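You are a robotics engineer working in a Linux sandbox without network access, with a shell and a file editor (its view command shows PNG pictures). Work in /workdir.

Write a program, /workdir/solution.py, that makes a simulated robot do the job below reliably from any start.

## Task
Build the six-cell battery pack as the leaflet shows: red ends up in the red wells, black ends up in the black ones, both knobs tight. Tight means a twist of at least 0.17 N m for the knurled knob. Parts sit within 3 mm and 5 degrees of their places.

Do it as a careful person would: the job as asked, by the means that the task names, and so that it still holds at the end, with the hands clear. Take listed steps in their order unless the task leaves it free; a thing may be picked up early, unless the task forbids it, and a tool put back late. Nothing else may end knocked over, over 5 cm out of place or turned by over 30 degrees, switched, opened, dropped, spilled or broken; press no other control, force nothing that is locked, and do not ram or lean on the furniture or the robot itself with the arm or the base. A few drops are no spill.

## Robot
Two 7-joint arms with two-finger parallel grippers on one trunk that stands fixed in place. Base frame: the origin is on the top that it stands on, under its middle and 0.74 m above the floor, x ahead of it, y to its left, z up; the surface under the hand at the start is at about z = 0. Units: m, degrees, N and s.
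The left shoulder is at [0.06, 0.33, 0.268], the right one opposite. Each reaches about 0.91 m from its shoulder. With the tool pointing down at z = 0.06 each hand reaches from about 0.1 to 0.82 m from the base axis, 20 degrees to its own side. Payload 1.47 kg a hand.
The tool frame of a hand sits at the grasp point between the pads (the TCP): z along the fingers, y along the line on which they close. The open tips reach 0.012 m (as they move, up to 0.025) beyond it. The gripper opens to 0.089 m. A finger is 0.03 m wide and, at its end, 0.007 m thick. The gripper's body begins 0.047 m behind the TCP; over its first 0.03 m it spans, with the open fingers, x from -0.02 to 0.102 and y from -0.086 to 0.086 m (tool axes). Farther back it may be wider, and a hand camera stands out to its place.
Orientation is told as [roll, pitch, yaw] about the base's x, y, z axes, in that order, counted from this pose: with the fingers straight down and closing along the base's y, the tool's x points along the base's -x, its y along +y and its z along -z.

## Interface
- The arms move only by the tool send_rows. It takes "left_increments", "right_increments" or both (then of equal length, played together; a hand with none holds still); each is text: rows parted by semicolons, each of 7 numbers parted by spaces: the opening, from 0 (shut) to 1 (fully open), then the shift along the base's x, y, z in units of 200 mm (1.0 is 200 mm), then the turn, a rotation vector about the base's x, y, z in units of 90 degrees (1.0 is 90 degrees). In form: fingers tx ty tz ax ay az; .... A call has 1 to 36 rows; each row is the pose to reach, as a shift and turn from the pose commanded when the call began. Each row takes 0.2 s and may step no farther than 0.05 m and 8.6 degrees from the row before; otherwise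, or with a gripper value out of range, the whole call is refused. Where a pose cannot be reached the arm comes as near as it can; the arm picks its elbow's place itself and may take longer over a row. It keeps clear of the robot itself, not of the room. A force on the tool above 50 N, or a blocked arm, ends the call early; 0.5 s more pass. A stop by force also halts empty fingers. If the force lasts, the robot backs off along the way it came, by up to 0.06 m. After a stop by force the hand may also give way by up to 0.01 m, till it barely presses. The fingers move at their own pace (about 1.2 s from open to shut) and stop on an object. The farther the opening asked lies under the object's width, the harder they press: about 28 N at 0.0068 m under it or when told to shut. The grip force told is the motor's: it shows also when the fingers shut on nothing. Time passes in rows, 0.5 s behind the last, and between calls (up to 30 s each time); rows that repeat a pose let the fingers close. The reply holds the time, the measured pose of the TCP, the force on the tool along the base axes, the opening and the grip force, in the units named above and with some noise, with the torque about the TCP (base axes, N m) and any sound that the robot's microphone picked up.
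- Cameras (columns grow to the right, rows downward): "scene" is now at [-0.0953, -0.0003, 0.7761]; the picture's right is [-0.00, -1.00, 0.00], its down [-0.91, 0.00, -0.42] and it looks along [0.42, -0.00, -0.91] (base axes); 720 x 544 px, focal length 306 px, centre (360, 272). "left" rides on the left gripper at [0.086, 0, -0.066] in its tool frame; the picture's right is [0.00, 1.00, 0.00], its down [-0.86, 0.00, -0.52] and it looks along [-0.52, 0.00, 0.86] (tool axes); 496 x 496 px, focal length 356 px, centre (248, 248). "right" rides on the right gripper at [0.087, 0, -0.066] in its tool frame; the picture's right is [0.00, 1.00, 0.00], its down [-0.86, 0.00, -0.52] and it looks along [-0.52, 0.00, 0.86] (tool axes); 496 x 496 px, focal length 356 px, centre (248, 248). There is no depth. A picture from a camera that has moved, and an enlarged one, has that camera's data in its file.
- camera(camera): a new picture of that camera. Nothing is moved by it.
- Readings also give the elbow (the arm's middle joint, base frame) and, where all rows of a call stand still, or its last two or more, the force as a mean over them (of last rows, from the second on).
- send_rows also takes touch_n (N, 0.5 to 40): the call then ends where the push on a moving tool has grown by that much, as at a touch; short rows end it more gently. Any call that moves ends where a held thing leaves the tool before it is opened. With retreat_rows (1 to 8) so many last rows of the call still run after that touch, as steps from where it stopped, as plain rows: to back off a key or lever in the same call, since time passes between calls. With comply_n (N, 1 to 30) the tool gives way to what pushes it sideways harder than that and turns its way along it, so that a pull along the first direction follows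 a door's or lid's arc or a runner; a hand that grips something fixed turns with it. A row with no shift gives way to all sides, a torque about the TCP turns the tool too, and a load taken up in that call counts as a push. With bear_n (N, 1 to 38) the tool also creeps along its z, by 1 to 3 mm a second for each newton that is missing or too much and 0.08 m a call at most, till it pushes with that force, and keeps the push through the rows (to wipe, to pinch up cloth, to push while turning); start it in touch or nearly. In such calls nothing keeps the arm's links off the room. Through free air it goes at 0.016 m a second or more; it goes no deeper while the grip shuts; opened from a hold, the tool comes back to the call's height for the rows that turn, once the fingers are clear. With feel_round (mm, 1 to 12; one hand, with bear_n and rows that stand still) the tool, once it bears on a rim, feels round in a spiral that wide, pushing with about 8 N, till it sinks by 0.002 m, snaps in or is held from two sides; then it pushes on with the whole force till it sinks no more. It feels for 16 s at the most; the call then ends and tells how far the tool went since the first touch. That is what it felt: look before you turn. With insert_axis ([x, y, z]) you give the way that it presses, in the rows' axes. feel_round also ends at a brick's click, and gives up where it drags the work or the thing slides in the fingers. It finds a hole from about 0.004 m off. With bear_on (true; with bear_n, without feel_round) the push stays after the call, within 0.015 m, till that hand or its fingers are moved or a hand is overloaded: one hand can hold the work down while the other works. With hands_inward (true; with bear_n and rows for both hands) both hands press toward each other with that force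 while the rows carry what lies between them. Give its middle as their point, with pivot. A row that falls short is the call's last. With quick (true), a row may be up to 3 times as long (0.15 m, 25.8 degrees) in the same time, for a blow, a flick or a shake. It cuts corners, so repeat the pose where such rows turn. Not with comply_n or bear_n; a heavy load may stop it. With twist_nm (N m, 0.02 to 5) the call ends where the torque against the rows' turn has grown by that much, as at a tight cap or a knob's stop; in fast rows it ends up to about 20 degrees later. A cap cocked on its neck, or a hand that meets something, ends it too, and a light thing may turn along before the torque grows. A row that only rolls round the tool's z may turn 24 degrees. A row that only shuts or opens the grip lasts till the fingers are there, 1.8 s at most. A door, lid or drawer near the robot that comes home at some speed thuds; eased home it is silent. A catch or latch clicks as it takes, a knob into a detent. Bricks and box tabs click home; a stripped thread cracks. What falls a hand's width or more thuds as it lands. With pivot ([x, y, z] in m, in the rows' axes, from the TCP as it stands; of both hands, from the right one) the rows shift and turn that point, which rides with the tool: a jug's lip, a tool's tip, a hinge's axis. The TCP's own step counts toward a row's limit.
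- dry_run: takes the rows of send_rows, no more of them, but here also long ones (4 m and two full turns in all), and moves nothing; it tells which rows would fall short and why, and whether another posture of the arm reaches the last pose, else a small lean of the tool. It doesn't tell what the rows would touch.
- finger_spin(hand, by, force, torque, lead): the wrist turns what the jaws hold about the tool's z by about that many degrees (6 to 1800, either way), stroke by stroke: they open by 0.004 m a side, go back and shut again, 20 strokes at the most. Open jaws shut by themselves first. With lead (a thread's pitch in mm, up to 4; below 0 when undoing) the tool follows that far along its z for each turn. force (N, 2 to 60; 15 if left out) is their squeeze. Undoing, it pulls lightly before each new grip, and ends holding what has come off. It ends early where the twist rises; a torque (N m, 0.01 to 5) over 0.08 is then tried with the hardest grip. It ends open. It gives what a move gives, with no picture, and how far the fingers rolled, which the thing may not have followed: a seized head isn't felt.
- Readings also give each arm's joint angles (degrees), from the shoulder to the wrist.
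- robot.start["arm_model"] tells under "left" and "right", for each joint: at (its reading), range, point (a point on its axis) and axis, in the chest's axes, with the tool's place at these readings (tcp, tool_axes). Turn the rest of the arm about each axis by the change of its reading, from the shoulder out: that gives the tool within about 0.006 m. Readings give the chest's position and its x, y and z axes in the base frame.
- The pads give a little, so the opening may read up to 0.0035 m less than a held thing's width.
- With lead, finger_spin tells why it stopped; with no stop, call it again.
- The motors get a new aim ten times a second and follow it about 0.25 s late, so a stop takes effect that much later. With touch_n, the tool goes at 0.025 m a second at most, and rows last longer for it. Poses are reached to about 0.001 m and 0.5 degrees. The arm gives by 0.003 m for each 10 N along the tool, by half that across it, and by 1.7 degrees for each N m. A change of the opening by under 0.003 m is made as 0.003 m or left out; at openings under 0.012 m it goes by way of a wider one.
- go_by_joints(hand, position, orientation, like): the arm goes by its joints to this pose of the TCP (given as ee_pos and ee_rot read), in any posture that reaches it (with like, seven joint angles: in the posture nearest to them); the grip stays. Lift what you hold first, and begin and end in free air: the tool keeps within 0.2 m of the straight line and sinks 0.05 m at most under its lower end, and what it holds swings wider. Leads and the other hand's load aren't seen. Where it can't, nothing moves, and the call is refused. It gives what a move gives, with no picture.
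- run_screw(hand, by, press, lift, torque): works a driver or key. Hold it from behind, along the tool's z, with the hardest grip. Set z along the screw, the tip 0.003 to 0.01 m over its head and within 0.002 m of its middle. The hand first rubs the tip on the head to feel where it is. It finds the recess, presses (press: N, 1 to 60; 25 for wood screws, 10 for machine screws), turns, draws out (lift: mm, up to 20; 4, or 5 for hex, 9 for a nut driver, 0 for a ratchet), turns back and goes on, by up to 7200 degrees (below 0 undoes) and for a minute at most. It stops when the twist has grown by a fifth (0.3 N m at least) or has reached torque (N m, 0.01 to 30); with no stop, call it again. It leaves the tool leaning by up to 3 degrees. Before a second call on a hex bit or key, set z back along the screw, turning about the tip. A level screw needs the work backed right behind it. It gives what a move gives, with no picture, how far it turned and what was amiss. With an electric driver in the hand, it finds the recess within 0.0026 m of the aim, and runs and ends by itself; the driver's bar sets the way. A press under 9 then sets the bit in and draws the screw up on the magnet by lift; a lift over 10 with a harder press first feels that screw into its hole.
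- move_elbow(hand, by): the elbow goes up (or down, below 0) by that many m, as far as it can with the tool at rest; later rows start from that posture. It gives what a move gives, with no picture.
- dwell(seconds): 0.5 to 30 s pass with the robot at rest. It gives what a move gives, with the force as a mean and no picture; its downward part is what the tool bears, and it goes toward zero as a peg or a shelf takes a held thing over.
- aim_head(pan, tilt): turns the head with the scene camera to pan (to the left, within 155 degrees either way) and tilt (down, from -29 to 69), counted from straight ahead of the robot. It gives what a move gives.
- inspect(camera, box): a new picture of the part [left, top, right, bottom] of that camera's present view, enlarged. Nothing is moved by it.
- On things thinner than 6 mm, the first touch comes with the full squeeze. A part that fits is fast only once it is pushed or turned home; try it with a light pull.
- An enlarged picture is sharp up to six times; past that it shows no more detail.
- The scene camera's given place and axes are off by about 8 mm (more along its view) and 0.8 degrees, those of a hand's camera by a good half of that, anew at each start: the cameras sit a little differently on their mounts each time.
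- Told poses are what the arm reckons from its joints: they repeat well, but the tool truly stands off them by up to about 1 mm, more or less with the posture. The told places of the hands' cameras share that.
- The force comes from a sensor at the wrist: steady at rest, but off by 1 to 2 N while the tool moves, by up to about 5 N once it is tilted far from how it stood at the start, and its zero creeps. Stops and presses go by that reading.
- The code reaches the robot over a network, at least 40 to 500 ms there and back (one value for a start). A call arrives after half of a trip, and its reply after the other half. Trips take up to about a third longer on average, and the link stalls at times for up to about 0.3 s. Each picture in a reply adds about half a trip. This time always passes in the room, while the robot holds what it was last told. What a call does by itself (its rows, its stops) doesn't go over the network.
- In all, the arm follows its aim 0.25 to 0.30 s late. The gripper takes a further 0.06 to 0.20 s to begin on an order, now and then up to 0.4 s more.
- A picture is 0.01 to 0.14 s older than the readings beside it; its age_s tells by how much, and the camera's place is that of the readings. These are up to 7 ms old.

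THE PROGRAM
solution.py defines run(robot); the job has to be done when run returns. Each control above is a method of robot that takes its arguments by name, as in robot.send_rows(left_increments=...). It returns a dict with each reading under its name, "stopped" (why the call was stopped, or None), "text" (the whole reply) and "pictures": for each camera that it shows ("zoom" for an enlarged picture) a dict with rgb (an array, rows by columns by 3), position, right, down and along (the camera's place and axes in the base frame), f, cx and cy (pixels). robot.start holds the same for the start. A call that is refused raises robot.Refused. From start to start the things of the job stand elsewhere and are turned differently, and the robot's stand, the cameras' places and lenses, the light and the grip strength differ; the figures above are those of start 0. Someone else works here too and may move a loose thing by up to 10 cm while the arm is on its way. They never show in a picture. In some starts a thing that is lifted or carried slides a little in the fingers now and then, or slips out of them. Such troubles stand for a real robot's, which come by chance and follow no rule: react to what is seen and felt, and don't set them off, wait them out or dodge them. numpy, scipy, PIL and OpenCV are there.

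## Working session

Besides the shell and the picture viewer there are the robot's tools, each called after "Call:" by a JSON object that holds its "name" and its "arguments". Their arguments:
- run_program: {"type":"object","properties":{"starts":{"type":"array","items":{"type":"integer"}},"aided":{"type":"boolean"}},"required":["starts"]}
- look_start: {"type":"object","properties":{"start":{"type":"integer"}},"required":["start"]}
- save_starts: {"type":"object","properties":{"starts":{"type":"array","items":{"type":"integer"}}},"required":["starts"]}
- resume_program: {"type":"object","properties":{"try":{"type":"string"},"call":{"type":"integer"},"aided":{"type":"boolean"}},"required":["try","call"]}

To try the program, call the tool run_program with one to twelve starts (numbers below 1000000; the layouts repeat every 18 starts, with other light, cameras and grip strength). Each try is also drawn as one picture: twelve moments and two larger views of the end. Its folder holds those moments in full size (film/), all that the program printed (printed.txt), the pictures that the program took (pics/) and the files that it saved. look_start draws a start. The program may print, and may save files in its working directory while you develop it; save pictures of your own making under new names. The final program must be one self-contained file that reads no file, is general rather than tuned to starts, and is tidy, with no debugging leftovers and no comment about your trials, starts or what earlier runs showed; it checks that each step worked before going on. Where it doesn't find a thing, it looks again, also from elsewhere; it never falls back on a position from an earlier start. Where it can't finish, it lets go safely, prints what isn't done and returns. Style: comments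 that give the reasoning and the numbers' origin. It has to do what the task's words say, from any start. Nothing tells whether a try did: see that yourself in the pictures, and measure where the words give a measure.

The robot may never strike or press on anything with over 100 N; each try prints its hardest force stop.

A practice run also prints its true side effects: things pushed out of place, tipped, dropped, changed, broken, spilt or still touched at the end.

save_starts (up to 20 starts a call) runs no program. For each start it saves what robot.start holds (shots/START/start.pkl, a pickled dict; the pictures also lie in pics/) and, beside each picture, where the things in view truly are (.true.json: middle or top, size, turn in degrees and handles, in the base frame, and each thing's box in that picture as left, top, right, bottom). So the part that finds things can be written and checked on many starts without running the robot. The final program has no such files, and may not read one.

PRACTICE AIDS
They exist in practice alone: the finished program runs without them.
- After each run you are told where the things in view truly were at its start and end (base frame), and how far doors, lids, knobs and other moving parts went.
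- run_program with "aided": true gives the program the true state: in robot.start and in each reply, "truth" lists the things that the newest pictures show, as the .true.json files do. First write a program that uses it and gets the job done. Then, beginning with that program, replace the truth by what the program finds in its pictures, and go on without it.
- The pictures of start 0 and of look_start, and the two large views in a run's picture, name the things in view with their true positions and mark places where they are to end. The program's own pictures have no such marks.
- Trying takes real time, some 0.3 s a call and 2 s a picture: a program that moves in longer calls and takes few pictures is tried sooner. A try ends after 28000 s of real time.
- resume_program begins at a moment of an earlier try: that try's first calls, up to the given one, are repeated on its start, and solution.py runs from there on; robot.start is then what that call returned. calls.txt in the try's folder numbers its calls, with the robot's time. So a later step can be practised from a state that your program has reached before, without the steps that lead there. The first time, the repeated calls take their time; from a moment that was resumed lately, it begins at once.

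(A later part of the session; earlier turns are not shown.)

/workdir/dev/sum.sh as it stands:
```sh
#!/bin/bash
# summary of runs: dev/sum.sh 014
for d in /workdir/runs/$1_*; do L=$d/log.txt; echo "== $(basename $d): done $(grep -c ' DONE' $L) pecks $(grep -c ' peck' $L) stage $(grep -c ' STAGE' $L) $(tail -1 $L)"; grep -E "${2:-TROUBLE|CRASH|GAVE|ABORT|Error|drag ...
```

Call:
{"name": "run_program", "arguments": {"starts": [8,7,0,10], "aided": true}}

```text
start 8: the program ran to its end; ended at 1305 s after 514 calls; force stops 0; side effects: none; picture: runs/014_start8/film.png
truly, at the start (base frame, m): round cell middle [0.295, 0.116, 0.047], turned 162.0 degrees; round cell middle [0.238, 0.18, 0.047], turned -41.0 degrees; round cell middle [0.335, 0.165, 0.047], turned 10.0 degrees; round cell middle [0.405, 0.26, 0.047], turned 60.0 degrees; round cell middle [0.405, 0.2, 0.047], turned 110.0 degrees; round cell middle [0.386, -0.015, 0.047], turned 151.0 degrees; cell grid middle [0.391, -0.116, 0.019], turned -118.0 degrees; contact bridge middle [0.219, -0.275, 0.014], turned 65.0 degrees; contact bridge middle [0.348, -0.223, 0.018], turned 13.0 degrees; contact bridge middle [0.416, -0.285, 0.018], turned 172.0 degrees; pack cover middle [0.3, -0.13, 0.025], turned -90.0 degrees; knurled knob middle [0.363, 0.301, 0.019], turned -11.0 degrees; knurled knob middle [0.232, 0.1, 0.019], turned 42.0 degrees; pack leaflet middle [0.603, 0.002, 0.133], turned -86.0 degrees; cell carrier middle [0.32, 0.027, 0.063], turned -90.0 degrees; pack kit board middle [0.35, 0.02, 0.017], turned -90.0 degrees
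truly, at the end (base frame, m): round cell middle [0.307, -0.005, 0.051], turned -8.0 degrees; round cell middle [0.332, -0.004, 0.051], turned 34.0 degrees; round cell middle [0.307, 0.021, 0.051], turned 54.0 degrees; round cell middle [0.332, 0.045, 0.051], turned 106.0 degrees; round cell middle [0.308, 0.045, 0.051], turned 75.0 degrees; cell grid middle [0.32, 0.02, 0.083], turned -91.0 degrees; pack cover middle [0.319, 0.021, 0.104], turned -90.0 degrees; knurled knob middle [0.32, -0.028, 0.115], turned 143.0 degrees; knurled knob middle [0.32, 0.068, 0.115], turned -162.0 degrees; motor jig middle [0.33, -0.75, 0.043], turned -90.0 degrees; ball bearing middle [0.295, -0.61, 0.023], turned -90.0 degrees; brass spacer middle [0.39, -0.61, 0.024], turned -90.0 degrees; blue plug middle [0.412, 0.698, 0.008], turned -180.0 degrees; axle collar middle [0.295, -0.895, 0.022], turned -90.0 degrees; rotor bell middle [0.385, -0.9, 0.033], turned -90.0 degrees; stator parts board middle [0.35, -0.56, 0.017], turned -90.0 degrees

start 7: the program ran to its end; ended at 1029 s after 434 calls; force stops 0; side effects: none; picture: runs/014_start7/film.png
truly, at the start (base frame, m): round cell middle [0.256, 0.181, 0.047], turned 35.0 degrees; round cell middle [0.189, 0.315, 0.01], turned 0.0 degrees; round cell middle [0.285, 0.115, 0.047], turned 10.0 degrees; round cell middle [0.355, 0.21, 0.047], turned 60.0 degrees; round cell middle [0.355, 0.15, 0.047], turned 110.0 degrees; round cell middle [0.377, -0.01, 0.047], turned 138.0 degrees; cell grid middle [0.38, -0.182, 0.019], turned -85.0 degrees; contact bridge middle [0.165, -0.16, 0.011], turned -6.0 degrees; contact bridge middle [0.239, -0.297, 0.018], turned -39.0 degrees; contact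 bridge middle [0.393, -0.304, 0.018], turned -19.0 degrees; pack cover middle [0.25, -0.18, 0.025], turned -90.0 degrees; knurled knob middle [0.14, 0.232, 0.007], turned -110.0 degrees; knurled knob middle [0.247, 0.102, 0.019], turned 6.0 degrees; pack leaflet middle [0.553, 0.006, 0.133], turned -93.0 degrees; pack kit board middle [0.3, -0.03, 0.017], turned -90.0 degrees; cell carrier middle [0.27, -0.023, 0.063], turned -90.0 degrees
truly, at the end (base frame, m): round cell middle [0.282, -0.029, 0.051], turned 79.0 degrees; round cell middle [0.258, -0.055, 0.051], turned 86.0 degrees; round cell middle [0.283, -0.055, 0.051], turned -146.0 degrees; round cell middle [0.257, -0.029, 0.051], turned -97.0 degrees; round cell middle [0.283, -0.005, 0.051], turned -28.0 degrees; round cell middle [0.257, -0.004, 0.051], turned 139.0 degrees; cell grid middle [0.379, -0.182, 0.019], turned -85.0 degrees; contact bridge middle [0.165, -0.16, 0.011], turned -6.0 degrees; contact bridge middle [0.239, -0.297, 0.018], turned -39.0 degrees; contact bridge middle [0.393, -0.304, 0.018], turned -19.0 degrees; pack cover middle [0.25, -0.18, 0.025], turned -90.0 degrees; knurled knob middle [0.14, 0.232, 0.007], turned -110.0 degrees; knurled knob middle [0.247, 0.102, 0.019], turned 6.0 degrees; ball bearing middle [0.245, -0.66, 0.023], turned -90.0 degrees; brass spacer middle [0.34, -0.66, 0.024], turned -90.0 degrees; yellow plug middle [0.282, 0.72, 0.006], turned -180.0 degrees

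start 0: the program ran to its end; ended at 1194 s after 578 calls; force stops 0; side effects: none; picture: runs/014_start0/film.png
truly, at the start (base frame, m): round cell middle [0.143, 0.077, 0.01], turned -93.0 degrees; round cell middle [0.138, 0.167, 0.011], turned -92.0 degrees; round cell middle [0.285, 0.165, 0.047], turned 10.0 degrees; round cell middle [0.355, 0.26, 0.047], turned 60.0 degrees; round cell middle [0.355, 0.2, 0.047], turned 110.0 degrees; round cell middle [0.379, 0.112, 0.047], turned -93.0 degrees; cell grid middle [0.371, 0.0, 0.019], turned -86.0 degrees; contact bridge middle [0.267, -0.296, 0.016], turned 17.0 degrees; contact bridge middle [0.177, -0.078, 0.016], turned -52.0 degrees; contact bridge middle [0.385, -0.252, 0.018], turned -160.0 degrees; pack cover middle [0.25, -0.13, 0.025], turned -90.0 degrees; knurled knob middle [0.255, 0.29, 0.019], turned 110.0 degrees; blue plug middle [0.362, 0.698, 0.008], turned -180.0 degrees; red plug middle [0.242, 0.709, 0.007], turned -180.0 degrees; yellow plug middle [0.282, 0.77, 0.006], turned -180.0 degrees; pack leaflet middle [0.552, 0.001, 0.133], turned -92.0 degrees
truly, at the end (base frame, m): round cell middle [0.283, -0.005, 0.051], turned 95.0 degrees; round cell middle [0.257, -0.006, 0.051], turned 59.0 degrees; round cell middle [0.258, 0.02, 0.051], turned -15.0 degrees; round cell middle [0.257, 0.045, 0.051], turned 116.0 degrees; cell grid middle [0.27, 0.02, 0.083], turned -90.0 degrees; contact bridge middle [0.27, 0.046, 0.093], turned -90.0 degrees; contact bridge middle [0.27, 0.021, 0.093], turned -90.0 degrees; contact bridge middle [0.385, -0.252, 0.018], turned -160.0 degrees; pack cover middle [0.25, -0.13, 0.025], turned -90.0 degrees; knurled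 knob middle [0.255, 0.29, 0.019], turned 110.0 degrees; knurled knob middle [0.397, 0.282, 0.019], turned -172.0 degrees; pack kit board middle [0.3, 0.02, 0.017], turned -90.0 degrees; cell carrier middle [0.27, 0.026, 0.063], turned -90.0 degrees; pack leaflet middle [0.552, 0.001, 0.133], turned -92.0 degrees; motor jig middle [0.28, -0.75, 0.043], turned -90.0 degrees; ball bearing middle [0.245, -0.61, 0.023], turned -90.0 degrees

start 10: the program ran to its end; ended at 1369 s after 587 calls; force stops 0; side effects: none; picture: runs/014_start10/film.png
truly, at the start (base frame, m): round cell middle [0.24, 0.316, 0.047], turned -133.0 degrees; round cell middle [0.269, 0.121, 0.047], turned 42.0 degrees; round cell middle [0.335, 0.165, 0.047], turned 10.0 degrees; round cell middle [0.405, 0.26, 0.047], turned 60.0 degrees; round cell middle [0.405, 0.2, 0.047], turned 110.0 degrees; round cell middle [0.38, 0.006, 0.047], turned -116.0 degrees; cell grid middle [0.405, -0.13, 0.019], turned -90.0 degrees; contact bridge middle [0.256, -0.017, 0.018], turned -48.0 degrees; contact bridge middle [0.212, -0.213, 0.011], turned 177.0 degrees; contact bridge middle [0.356, -0.253, 0.018], turned 80.0 degrees; pack cover middle [0.3, -0.13, 0.025], turned -90.0 degrees; knurled knob middle [0.223, 0.229, 0.014], turned -142.0 degrees; knurled knob middle [0.427, 0.313, 0.019], turned 76.0 degrees; pack leaflet middle [0.598, 0.029, 0.133], turned -89.0 degrees; cell carrier middle [0.32, 0.027, 0.063], turned -90.0 degrees; pack kit board middle [0.35, 0.02, 0.017], turned -90.0 degrees
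truly, at the end (base frame, m): round cell middle [0.308, -0.005, 0.051], turned -100.0 degrees; round cell middle [0.308, 0.045, 0.051], turned -94.0 degrees; round cell middle [0.307, 0.02, 0.051], turned -145.0 degrees; round cell middle [0.332, -0.005, 0.051], turned -120.0 degrees; round cell middle [0.333, 0.045, 0.051], turned -26.0 degrees; round cell middle [0.332, 0.02, 0.051], turned -148.0 degrees; cell grid middle [0.32, 0.02, 0.083], turned -90.0 degrees; pack cover middle [0.32, 0.02, 0.104], turned -90.0 degrees; knurled knob middle [0.319, -0.028, 0.115], turned -18.0 degrees; knurled knob middle [0.32, 0.068, 0.115], turned 71.0 degrees; red plug middle [0.292, 0.709, 0.007], turned 180.0 degrees; motor jig middle [0.33, -0.75, 0.043], turned -90.0 degrees; yellow plug middle [0.332, 0.77, 0.006], turned 180.0 degrees; ball bearing middle [0.295, -0.61, 0.023], turned -90.0 degrees; blue plug middle [0.412, 0.698, 0.008], turned 180.0 degrees; brass spacer middle [0.39, -0.61, 0.024], turned -90.0 degrees
```

```bash
cd /workdir; dev/sum.sh 014
```

```text
== 014_start0: done 9 pecks 11 stage 7 1193.5 END cpu 77 real 1419
 219.8 TROUBLE send_rows was refused: row 15 steps farther than a row can; nothing moved
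 219.8 TROUBLE send_rows was refused: row 15 steps farther than a row can; nothing moved
 626.2 dragged [-14.1  14.1   0. ] [ 1.6 -1.7  3.3]
 670.7 dragged [-14.1 -14.1   0. ] [2.5 1.9 4.8]
 824.2 TROUBLE the left arm fell short of a pose
1016.1 TROUBLE the left arm fell short of a pose
1046.6 TROUBLE the left arm fell short of a pose
1076.1 TROUBLE the left arm fell short of a pose
1105.1 TROUBLE the left arm fell short of a pose
1135.5 TROUBLE the left arm fell short of a pose
1164.3 TROUBLE the left arm fell short of a pose
1193.5 TROUBLE the left arm fell short of a pose
1193.5 ABORT
== 014_start10: done 13 pecks 12 stage 5 1368.5 END cpu 51 real 1913
 993.2 TROUBLE the knob has moved
== 014_start7: done 6 pecks 6 stage 1 1029.0 END cpu 68 real 1298
 226.1 TROUBLE the cell cannot be taken where it lies
 551.0 dragged [-20.   0.   0.] [ 3.  -0.2  4.6]
 578.9 dragged [-20.   0.   0.] [ 2.8 -1.1  4.6]
 606.5 dragged [-20.   0.   0.] [ 2.8 -1.3  4.4]
 634.6 dragged [-20.   0.   0.] [ 2.5 -0.5  4.2]
 662.6 dragged [-20.   0.   0.] [ 2.7 -1.1  4.6]
 690.6 dragged [-20.   0.   0.] [ 2.4 -1.7  4.3]
 718.1 dragged [-20.   0.   0.] [ 2.5 -0.8  4.6]
 745.8 dragged [-20.   0.   0.] [ 2.2 -1.2  4.5]
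 773.8 dragged [-20.   0.   0.] [ 3.  -0.7  4.7]
 801.2 dragged [-20.   0.   0.] [2.8 0.3 4.4]
 829.2 dragged [-20.   0.   0.] [ 3.  -0.7  4.9]
 856.9 dragged [-20.   0.   0.] [ 3.  -1.1  4.7]
 884.0 dragged [-20.   0.   0.] [ 2.7 -0.9  4.6]
 911.5 dragged [-20.   0.   0.] [ 2.7 -1.2  4.5]
 939.2 dragged [-20.   0.   0.] [ 2.8 -0.6  4.2]
 966.6 dragged [-20.   0.   0.] [ 2.7 -0.8  4. ]
 994.1 dragged [-20.   0.   0.] [ 3.1 -0.2  4.5]
1021.4 dragged [-20.   0.   0.] [ 2.7 -1.2  4.2]
1023.1 GAVE UP a grid could not be put in
1029.0 PRINT Not done: the grid, bridge 1, bridge 2, bridge 3, the cover, knob 1, knob 2
== 014_start8: done 13 pecks 11 stage 1 1304.9 END cpu 48 real 1821
 105.0 TROUBLE the right arm was stopped on its way: stopped in row 5 (right hand): the held thing left the tool; the commanded pose is now the measured one
1158.5 TROUBLE the knob could not be turned: it turns too hard, or the strokes slip, at about 0.22 N m
```

```bash
cd /workdir && ls && ls src dev runs | head -100 && wc -l src/* && cat dev/sum.sh
```

```text
build.py
dev
pics
runs
shots
solution.py
src
start0
dev:
base0.py
base1.py
cal1.py
cal2.py
cal3.py
cal4.py
det.py
ed.py
exp_torque.py
kin.py
mont.py
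plan.py
pre.py
res.py
run_collect.py
run_dry.py
run_steps.py
show.py
sum.sh
t.py
util.py

runs:
002_start0
003_start0
004_start0
005_start7
005_start8
006_start8
007_start18
007_start19
008_start1
008_start10
008_start11
008_start12
008_start13
008_start15
008_start17
008_start2
008_start3
008_start4
008_start7
008_start9
009_start17
010_start17
011_start17
012_start17
013_start17
014_start0
014_start10
014_start7
014_start8

src:
10_geom.py
20_chain.py
30_vision.py
40_shapes.py
45_calib.py
50_hand.py
55_world.py
60_find.py
65_plan.py
70_station.py
75_handle.py
80_job.py
    93 src/10_geom.py
    65 src/20_chain.py
   257 src/30_vision.py
   100 src/40_shapes.py
    85 src/45_calib.py
   216 src/50_hand.py
   166 src/55_world.py
   178 src/60_find.py
   240 src/65_plan.py
   205 src/70_station.py
   225 src/75_handle.py
   203 src/80_job.py
  2033 total
#!/bin/bash
# summary of runs: dev/sum.sh 014
for d in /workdir/runs/$1_*; do L=$d/log.txt; echo "== $(basename $d): done $(grep -c ' DONE' $L) pecks $(grep -c ' peck' $L) stage $(grep -c ' STAGE' $L) $(tail -1 $L)"; grep -E "${2:-TROUBLE|CRASH|GAVE|ABORT|Error|dragged|PRINT N}" $L | cut -c1-${3:-170}; done
```

```bash
cd /workdir && cat src/10_geom.py src/20_chain.py src/30_vision.py
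```

```text
import contextlib
import copy
import functools
import itertools

import cv2
import numpy as np
from scipy.spatial import ConvexHull
from scipy.spatial.transform import Rotation

MM = 0.001
X, Y, Z = np.eye(3)
DOWN = np.diag([-1.0, 1.0, -1.0])  # tool axes at roll = pitch = yaw = 0


# ---------------------------------------------------------------- geometry
# A pose is a 4 x 4 matrix; lengths are in metres and angles in degrees.

def unit(v):
    v = np.asarray(v, float)
    return v / np.maximum(np.linalg.norm(v, axis=-1, keepdims=True), 1e-12)


def turn(axis, degrees):
    return Rotation.from_rotvec(unit(axis) * np.radians(degrees)).as_matrix()


def rotvec(R):
    return Rotation.from_matrix(R).as_rotvec()


def pose(R=None, p=(0, 0, 0)):
    T = np.eye(4)
    if R is not None:
        T[:3, :3] = R
    T[:3, 3] = p
    return T


def inv(T):
    return pose(T[:3, :3].T, -T[:3, :3].T @ T[:3, 3])


def apply(T, points):
    return np.asarray(points, float) @ T[:3, :3].T + T[:3, 3]


def shifted(T, by):
    return pose(T[:3, :3], T[:3, 3] + by)


def nudged(T, step):
    """T shifted by step[:3] and turned about its own origin by the rotation vector step[3:]."""
    return pose(Rotation.from_rotvec(step[3:]).as_matrix() @ T[:3, :3], T[:3, 3] + step[:3])


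def angle(a, b):
    return float(np.degrees(np.arccos(np.clip(unit(a) @ unit(b), -1, 1))))


def swing(a, b):
    """The shortest turn that takes direction a to direction b."""
    axis = np.cross(a, b)
    if np.linalg.norm(axis) < 1e-9:
        axis = np.cross(a, X if abs(unit(a)[0]) < 0.9 else Y)
    return turn(axis, angle(a, b))


def heading(v):
    return float(np.degrees(np.arctan2(v[1], v[0])))


def wrap(degrees, period=360.0):
    return (degrees + period / 2) % period - period / 2


def apart(A, B):
    """Distance and angle between two poses."""
    return (float(np.linalg.norm(A[:3, 3] - B[:3, 3])),
            float(np.degrees(np.linalg.norm(rotvec(A[:3, :3] @ B[:3, :3].T)))))


def upright(yaw):
    """Tool axes with the fingers straight down and the camera's side toward that heading."""
    return turn(Z, yaw + 180) @ DOWN


def tool_axes(along, closing):
    z = unit(along)
    y = unit(closing - (closing @ z) * z)
    return np.column_stack([np.cross(y, z), y, z])


# ---------------------------------------------------------------- arm kinematics

class Chain:
    """One arm's joints, from robot.start["arm_model"]; used to judge poses before they are tried."""

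    def __init__(self, model, chest):
        self.at = np.array(model["at"], float)
        self.range = np.array(model["range"], float)
        self.points = apply(chest, model["point"])
        self.axes = unit(np.array(model["axis"]) @ chest[:3, :3].T)
        axes = Rotation.from_matrix(np.array(model["tool_axes"]).T).as_matrix()
        self.tool = chest @ pose(axes, model["tcp"])
        self.shoulder = self.points[0]
        self.sense = np.sign(self.axes[0, 2])  # the left arm counts its roll joints the other way

    def forward(self, q):
        """For n sets of joint angles: the tool's axes and place, and each joint's point and axis."""
        n = len(q)
        R, t = np.tile(np.eye(3), (n, 1, 1)), np.zeros((n, 3))
        points, axes = np.zeros((n, 7, 3)), np.zeros((n, 7, 3))
        for j, (p, w) in enumerate(zip(self.points, self.axes)):
            points[:, j], axes[:, j] = R @ p + t, R @ w
            K = np.cross(np.eye(3), w)
            a = np.radians(q[:, j] - self.at[j])[:, None, None]
            R = R @ (np.eye(3) + np.sin(a) * K + (1 - np.cos(a)) * K @ K)
            t = points[:, j] - R @ p
        return R @ self.tool[:3, :3], R @ self.tool[:3, 3] + t, points, axes

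    def solve(self, poses):
        """Elbow-up joint angles (joint 3 at zero) for the poses, and the room left to the nearest limit."""
        poses = np.asarray(poses).reshape(-1, 4, 4)
        goal_R, goal_p = poses[:, :3, :3], poses[:, :3, 3]
        out = goal_p - 0.25 * goal_R[:, :, 2] - self.shoulder
        q = np.tile([0.0, -10, 0, 125, 0, 65, 0], (len(poses), 1))
        q[:, 0] = self.sense * np.degrees(np.arctan2(out[:, 1], out[:, 0]))
        R, _, _, axes = self.forward(q)
        twist = Rotation.from_matrix(np.swapaxes(R, 1, 2) @ goal_R).as_quat()
        sign = np.sign(np.einsum("ni,ni->n", axes[:, 6], R[:, :, 2]))
        q[:, 6] = wrap(sign * 2 * np.degrees(np.arctan2(twist[:, 2], twist[:, 3])))
        free = [0, 1, 3, 4, 5, 6]
        for _ in range(24):
            R, p, points, axes = self.forward(q)
            spin = Rotation.from_matrix(goal_R @ np.swapaxes(R, 1, 2)).as_rotvec()
            error = np.hstack([goal_p - p, 0.3 * spin])
            if np.abs(error).max() < 2e-4:
                break
            J = np.concatenate([np.cross(axes, p[:, None] - points), 0.3 * axes], 2)[:, free]
            step = np.linalg.solve(J @ np.swapaxes(J, 1, 2) + 2e-4 * np.eye(6), J @ error[:, :, None])[:, :, 0]
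            q[:, free] += np.degrees(step / np.maximum(1, np.abs(step).max(1, keepdims=True) / 0.4))
        q[:, 6] = wrap(q[:, 6])
        room = np.minimum(q - self.range[:, 0], self.range[:, 1] - q).min(1)
        room[np.abs(error).max(1) > 2 * MM] = -180
        return q, room

    def wind(self, last_joint):
        """How far the wrist can still turn the tool clockwise about its z."""
        return self.range[6, 1] - np.sign(self.axes[6] @ self.tool[:3, 2]) * last_joint

    def forearm(self, q):
        """Points along the middle of the forearm and the wrist, for n sets of joint angles."""
        R, p, points, _ = self.forward(q)
        elbow, wrist, flange = points[:, 3], points[:, 5], p - 0.25 * R[:, :, 2]
        return np.stack([(elbow + wrist) / 2, (elbow + 3 * wrist) / 4, wrist, (wrist + flange) / 2, flange], 1)


# ---------------------------------------------------------------- fitting shapes to pictures

def _chroma(plus, minus):
    return lambda c: (c[..., plus] - c[..., minus]) / (c.sum(-1) + 30)


def _glare(c):
    return np.clip((c[..., :2].min(-1) - 225) / 25, 0, 1)


# Colour measures that hardly change with shading, and the least step in each that counts as an edge.
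TINTS = {
    "red": (_chroma(0, 1), 0.05),
    "teal": (_chroma(1, 0), 0.05),
    "blue": (_chroma(2, 0), 0.04),
    "gold": (lambda c: np.maximum(_chroma(1, 2)(c), 0.25 * _glare(c)), 0.02),  # brass may mirror a lamp
    "light": (lambda c: np.sqrt(c.sum(-1) / 765), 0.025),
    "dark": (lambda c: -np.sqrt(c.sum(-1) / 765), 0.025),
}


def hues(rgb):
    """Logarithms of red over green, blue over green, and brightness."""
    r, g, b = np.moveaxis(rgb + 4, -1, 0)
    return np.stack([np.log(r / g), np.log(b / g), np.log(r + g + b)], -1)


class View:
    """A picture with its camera. The told pose is off by `mount` (in its own axes) and by its arm's `bias`."""

    def __init__(self, picture, mount=np.eye(4), bias=np.zeros(3), white=np.zeros(2)):
        self.white = white
        self.rgb = np.ascontiguousarray(picture["rgb"][..., :3], np.float32)
        axes = np.column_stack([picture["right"], picture["down"], picture["along"]])
        self.told = pose(Rotation.from_matrix(axes).as_matrix(), picture["position"] + bias)
        self.pose = self.told @ mount
        self.tool = None  # the hand's pose, for a hand's camera
        self.f = float(picture["f"])
        self.centre = np.array([picture["cx"], picture["cy"]]) - 0.5  # array indices count pixel middles
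        self.size = np.array(self.rgb.shape[1::-1])
        self.fingers, self.held, self.blockers = [], [], []  # what may hide a thing: (piece, its pose, a margin) each

    @property
    def eye(self):
        return self.pose[:3, 3]

    def seen_from_tool(self):
        """The same picture, with all places counted in the axes of its hand's tool."""
        view, back = copy.copy(self), inv(self.tool)
        view.pose, view.down = back @ self.pose, -self.tool[2, :3]
        view.fingers = [(piece, back @ at, grow) for piece, at, grow in self.fingers]
        return view

    def project(self, points):
        c = (np.asarray(points) - self.eye) @ self.pose[:3, :3]
        return self.f * c[..., :2] / np.maximum(c[..., 2:], MM) + self.centre

    def ray(self, uv):
        uv = (np.asarray(uv, float) - self.centre) / self.f
        return np.concatenate([uv, np.ones_like(uv[..., :1])], -1) @ self.pose[:3, :3].T

    def on_level(self, uv, z):
        d = self.ray(uv)
        return self.eye + d * (z - self.eye[2]) / d[..., 2:]

    def inside(self, uv, margin=0):
        return ((uv >= margin) & (uv <= self.size - 1 - margin)).all(-1)

    def sees(self, points):
        """Which of the points lie behind none of the fingers and blockers."""
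        seen = np.ones(len(points), bool)
        for piece, at, grow in self.fingers + self.blockers:
            back = inv(at)
            seen &= ~piece.hides(apply(back, self.eye), apply(back, points), grow)
        return seen

    def colours(self, uv):
        grid = np.asarray(uv, np.float32).reshape(-1, uv.shape[-2] if uv.ndim > 2 else 1, 2)
        out = cv2.remap(self.rgb, grid[..., 0], grid[..., 1], cv2.INTER_LINEAR, borderMode=cv2.BORDER_REPLICATE)
        return out.reshape(*uv.shape[:-1], 3)

    def per_mm(self, point):
        """Pixels for each millimetre at that point."""
        return self.f * MM / max(np.linalg.norm(point - self.eye), 0.02)

    def paints(self):
        """Which pixels have each of the parts' colours. The bounds lie between the colours measured on them."""
        r, b, light = np.moveaxis(hues(cv2.GaussianBlur(self.rgb, (0, 0), 0.8)) - [*self.white, 0], -1, 0)
        light -= np.percentile(light, 75)
        gold = (r > -0.05) & (r < 0.42) & (b < -0.46)
        glares = cv2.connectedComponents((_glare(self.rgb) > 0.4).astype(np.uint8))[1]
        beside = cv2.dilate(gold.astype(np.uint8), np.ones((5, 5), np.uint8)) > 0
        gold |= np.isin(glares, glares[beside]) & (glares > 0)
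        return {"red": r > 0.42, "teal": (r < -0.17) & (b < 0.27), "blue": b > 0.3, "gold": gold,
                "dark": (np.abs(r - 0.03) < 0.22) & (b < 0.3) & (light < -0.3 + 1.2 * np.minimum(b, 0))}


class Piece:
    """A convex body, or a flat mark that faces one way, that stands out by one of the TINTS."""

    def __init__(self, points, tint=None, facing=None, solid=None):
        self.points = np.asarray(points, float)
        self.tint, self.facing = tint, facing
        self.planes = None
        if facing is None if solid is None else solid:
            planes = ConvexHull(self.points).equations
            self.planes = planes[np.unique(planes.round(5), axis=0, return_index=True)[1]]
        self.middle = self.points.mean(0)
        self.radius = np.linalg.norm(self.points - self.middle, axis=1).max()

    def crossing(self, eye, rays, grow):
        """At what share of each ray from the eye it enters and leaves the body, grown by so much (its own axes)."""
        rate = rays @ self.planes[:, :3].T
        t = (grow - self.planes[:, :3] @ eye - self.planes[:, 3]) / np.where(np.abs(rate) < 1e-12, 1e-12, rate)
        return np.where(rate < 0, t, 0).max(1), np.where(rate >= 0, t, 1).min(1)

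    def hides(self, eye, points, grow):
        """Which of the points the body hides from the eye."""
        near = np.linalg.norm(np.cross(unit(points - eye), self.middle - eye), axis=1) < self.radius + grow
        if near.any():
            enter, leave = self.crossing(eye, points[near] - eye, grow)
            near[near] = enter < np.minimum(leave, 1)
        return near


def ring(radius, z, at=(0, 0), n=36):
    a = np.arange(n) * 2 * np.pi / n
    return np.column_stack([at[0] + radius * np.cos(a), at[1] + radius * np.sin(a), np.full(n, z)])


def lathe(profile, at=(0, 0), n=36):
    """Points of a body of revolution from (radius, height) pairs."""
    return np.vstack([ring(r, z, at, n) for r, z in profile])


def slab(half_x, half_y, heights, corner=0.0):
    """Points of a rectangle with rounded corners, at each of the heights."""
    arc = ring(corner, 0, n=24)[:7 if corner else 1, :2] + [half_x - corner, half_y - corner]
    outline = np.vstack([arc * s for s in itertools.product((1, -1), repeat=2)])
    return np.vstack([np.column_stack([outline, np.full(len(outline), z)]) for z in heights])


def block(low, high):
    return np.array(list(itertools.product(*zip(low, high))), float)


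def outline(shape, T, view, spacing):
    """Visible outline points of the shape at pose T: own coordinates, outward normals in the picture, piece."""
    eye = apply(inv(T), view.eye)
    found = []
    for k, piece in enumerate(shape):
        if piece.tint is None or piece.facing is not None and unit(eye - piece.middle) @ piece.facing < 0.2:
            continue
        uv = view.project(apply(T, piece.points))
        a = cv2.convexHull(uv.astype(np.float32), returnPoints=False)[:, 0]
        b = np.roll(a, -1)
        side = uv[b] - uv[a]
        length = np.linalg.norm(side, axis=1) + 1e-9
        ends = np.cumsum(length)
        n = int(np.clip(ends[-1] / spacing, 8, 120))
        s = (np.arange(n) + 0.5) * ends[-1] / n
        i = np.searchsorted(ends, s)
        back = ((ends[i] - s) / length[i])[:, None]
        points = piece.points[a[i]] * back + piece.points[b[i]] * (1 - back)
        found.append((points, side[i, ::-1] * [1, -1] / length[i, None], np.full(n, k)))
    if not found:
        return np.zeros((0, 3)), np.zeros((0, 2)), np.zeros(0, int)
    points, normals, owner = (np.concatenate(v) for v in zip(*found))
    world = apply(T, points)
    seen = view.inside(view.project(world), 3) & view.sees(world)
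    tints = np.array([str(piece.tint) if piece.facing is None else "" for piece in shape])[owner]
    for k, piece in enumerate(shape):
        if piece.planes is not None:
            # Against a body of the same tint a body's outline does not show, even if that piece lies behind it.
            depth = np.where(tints == piece.tint, 3.0, 1.0)[:, None]
            seen &= (owner == k) | ~piece.hides(eye, eye + (points - eye) * depth, -0.15 * MM)
    return points[seen], normals[seen], owner[seen]


def edges(shape, T, view, reach, spacing=6.0):
    """Looks across the outline, within `reach` pixels, for the step out of each piece's tint.

    Returns the outline points, their normals, where the edge was found, and a weight (0: no edge).
    """
    points, normals, owner = outline(shape, T, view, spacing)
    uv = view.project(apply(T, points))
    if not len(points):
        return points, normals, uv, np.zeros(0)
    stride = max(0.7, reach / 14)
    half = int(np.ceil(reach / stride)) + 3
    offsets = np.arange(-half, half + 1) * stride
    line = uv[:, None] + offsets[:, None] * normals[:, None]
    along = normals[:, None, ::-1] * [1, -1] * min(1.5, spacing / 3)
    colours = sum(view.colours(line + k * along) for k in (-1, 0, 1)) / 3
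    step = np.zeros((len(points), len(offsets) - 4))
    tints = np.array([str(piece.tint) for piece in shape])[owner]
    for name in set(tints):
        measure, least = TINTS[name]
        v = measure(colours[tints == name])
        step[tints == name] = (v[:, :-4] + v[:, 1:-3] - v[:, 3:-1] - v[:, 4:]) / (2 * least)
    offsets = offsets[2:-2]
    mid = step[:, 1:-1]
    peak = (mid >= step[:, :-2]) & (mid > step[:, 2:]) & (mid > 1)
    merit = np.where(peak, np.sqrt(np.abs(mid)) * np.exp(-0.8 * (offsets[1:-1] / reach) ** 2), 0)
    rows, best = np.arange(len(points)), merit.argmax(1) + 1
    low, top, high = (step[rows, best + k] for k in (-1, 0, 1))
    fine = np.clip(0.5 * (low - high) / np.minimum(low - 2 * top + high, -1e-6), -1, 1)
    weight = np.where(merit.max(1) > 0, np.clip(top / 3, 0, 1), 0)
    return points, normals, uv + (offsets[best] + fine * stride)[:, None] * normals, weight


def slopes(view, world, normals):
    """How far each point's image moves along its normal, per metre that the point moves."""
    c = (world - view.eye) @ view.pose[:3, :3]
    d = np.column_stack([normals, -(normals * c[:, :2]).sum(1) / c[:, 2]])
    return (view.f / c[:, 2:] * d) @ view.pose[:3, :3].T


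def robust(miss, scale):
    return 1 / (1 + (miss / scale) ** 2) ** 2


def fit(shape, T, views, reaches, firm=(0.02, 0.02, 0.02, 30, 30, 30), spacing=6.0):
    """Moves pose T till the shape's outline lies on the edges in all views; returns it and a score, 0 to 1.

    `reaches` are the search widths in mm, one for each round. `firm` tells how well T is known
    beforehand: along (m) and about (degrees) the base axes. The arm's reckoning differs by some tenths of a
    millimetre between postures; each of several views may slide by that much, lest it be taken for a lean.
    """
    start, n = T, len(views)
    slides = np.zeros((n, 3))
    hold = 1 / np.concatenate([firm[:3], np.radians(firm[3:]), np.full(3 * n, 0.4 * MM if n > 1 else 1e-6)]) ** 2
    score = 0.0
    for reach in reaches:
        scales = [view.per_mm(T[:3, 3]) for view in views]
        sets = [edges(shape, shifted(T, slide), view, max(2.5, reach * s), spacing)
                for view, slide, s in zip(views, slides, scales)]
        if sum((weight > 0).sum() for *_, weight in sets) < 8:
            return T, 0.0
        for tight in (0.7, 0.4, 0.25):
            H = np.diag(hold)
            g = -hold * np.concatenate([T[:3, 3] - start[:3, 3], rotvec(T[:3, :3] @ start[:3, :3].T), *slides])
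            hits = total = 0
            for k, (view, s, (points, normals, found, weight)) in enumerate(zip(views, scales, sets)):
                world = apply(T, points) + slides[k]
                miss = ((found - view.project(world)) * normals).sum(1)
                J = np.zeros((len(points), len(hold)))
                J[:, :3] = J[:, 6 + 3 * k:9 + 3 * k] = slopes(view, world, normals)
                J[:, 3:6] = np.cross(world - T[:3, 3], J[:, :3])
                noise = max(1.0, tight * reach * s)
                w = weight * robust(miss, 1.5 * noise) / (2 * noise) ** 2
                H, g = H + (J.T * w) @ J, g + J.T @ (w * miss)
                hits += ((weight > 0) & (np.abs(miss) < max(1.2, 0.35 * s))).sum()
                total += len(points)
            step = np.linalg.solve(H, g)
            T, slides, score = nudged(T, step[:6]), slides + step[6:].reshape(n, 3), hits / max(total, 1)
    return T, score
```

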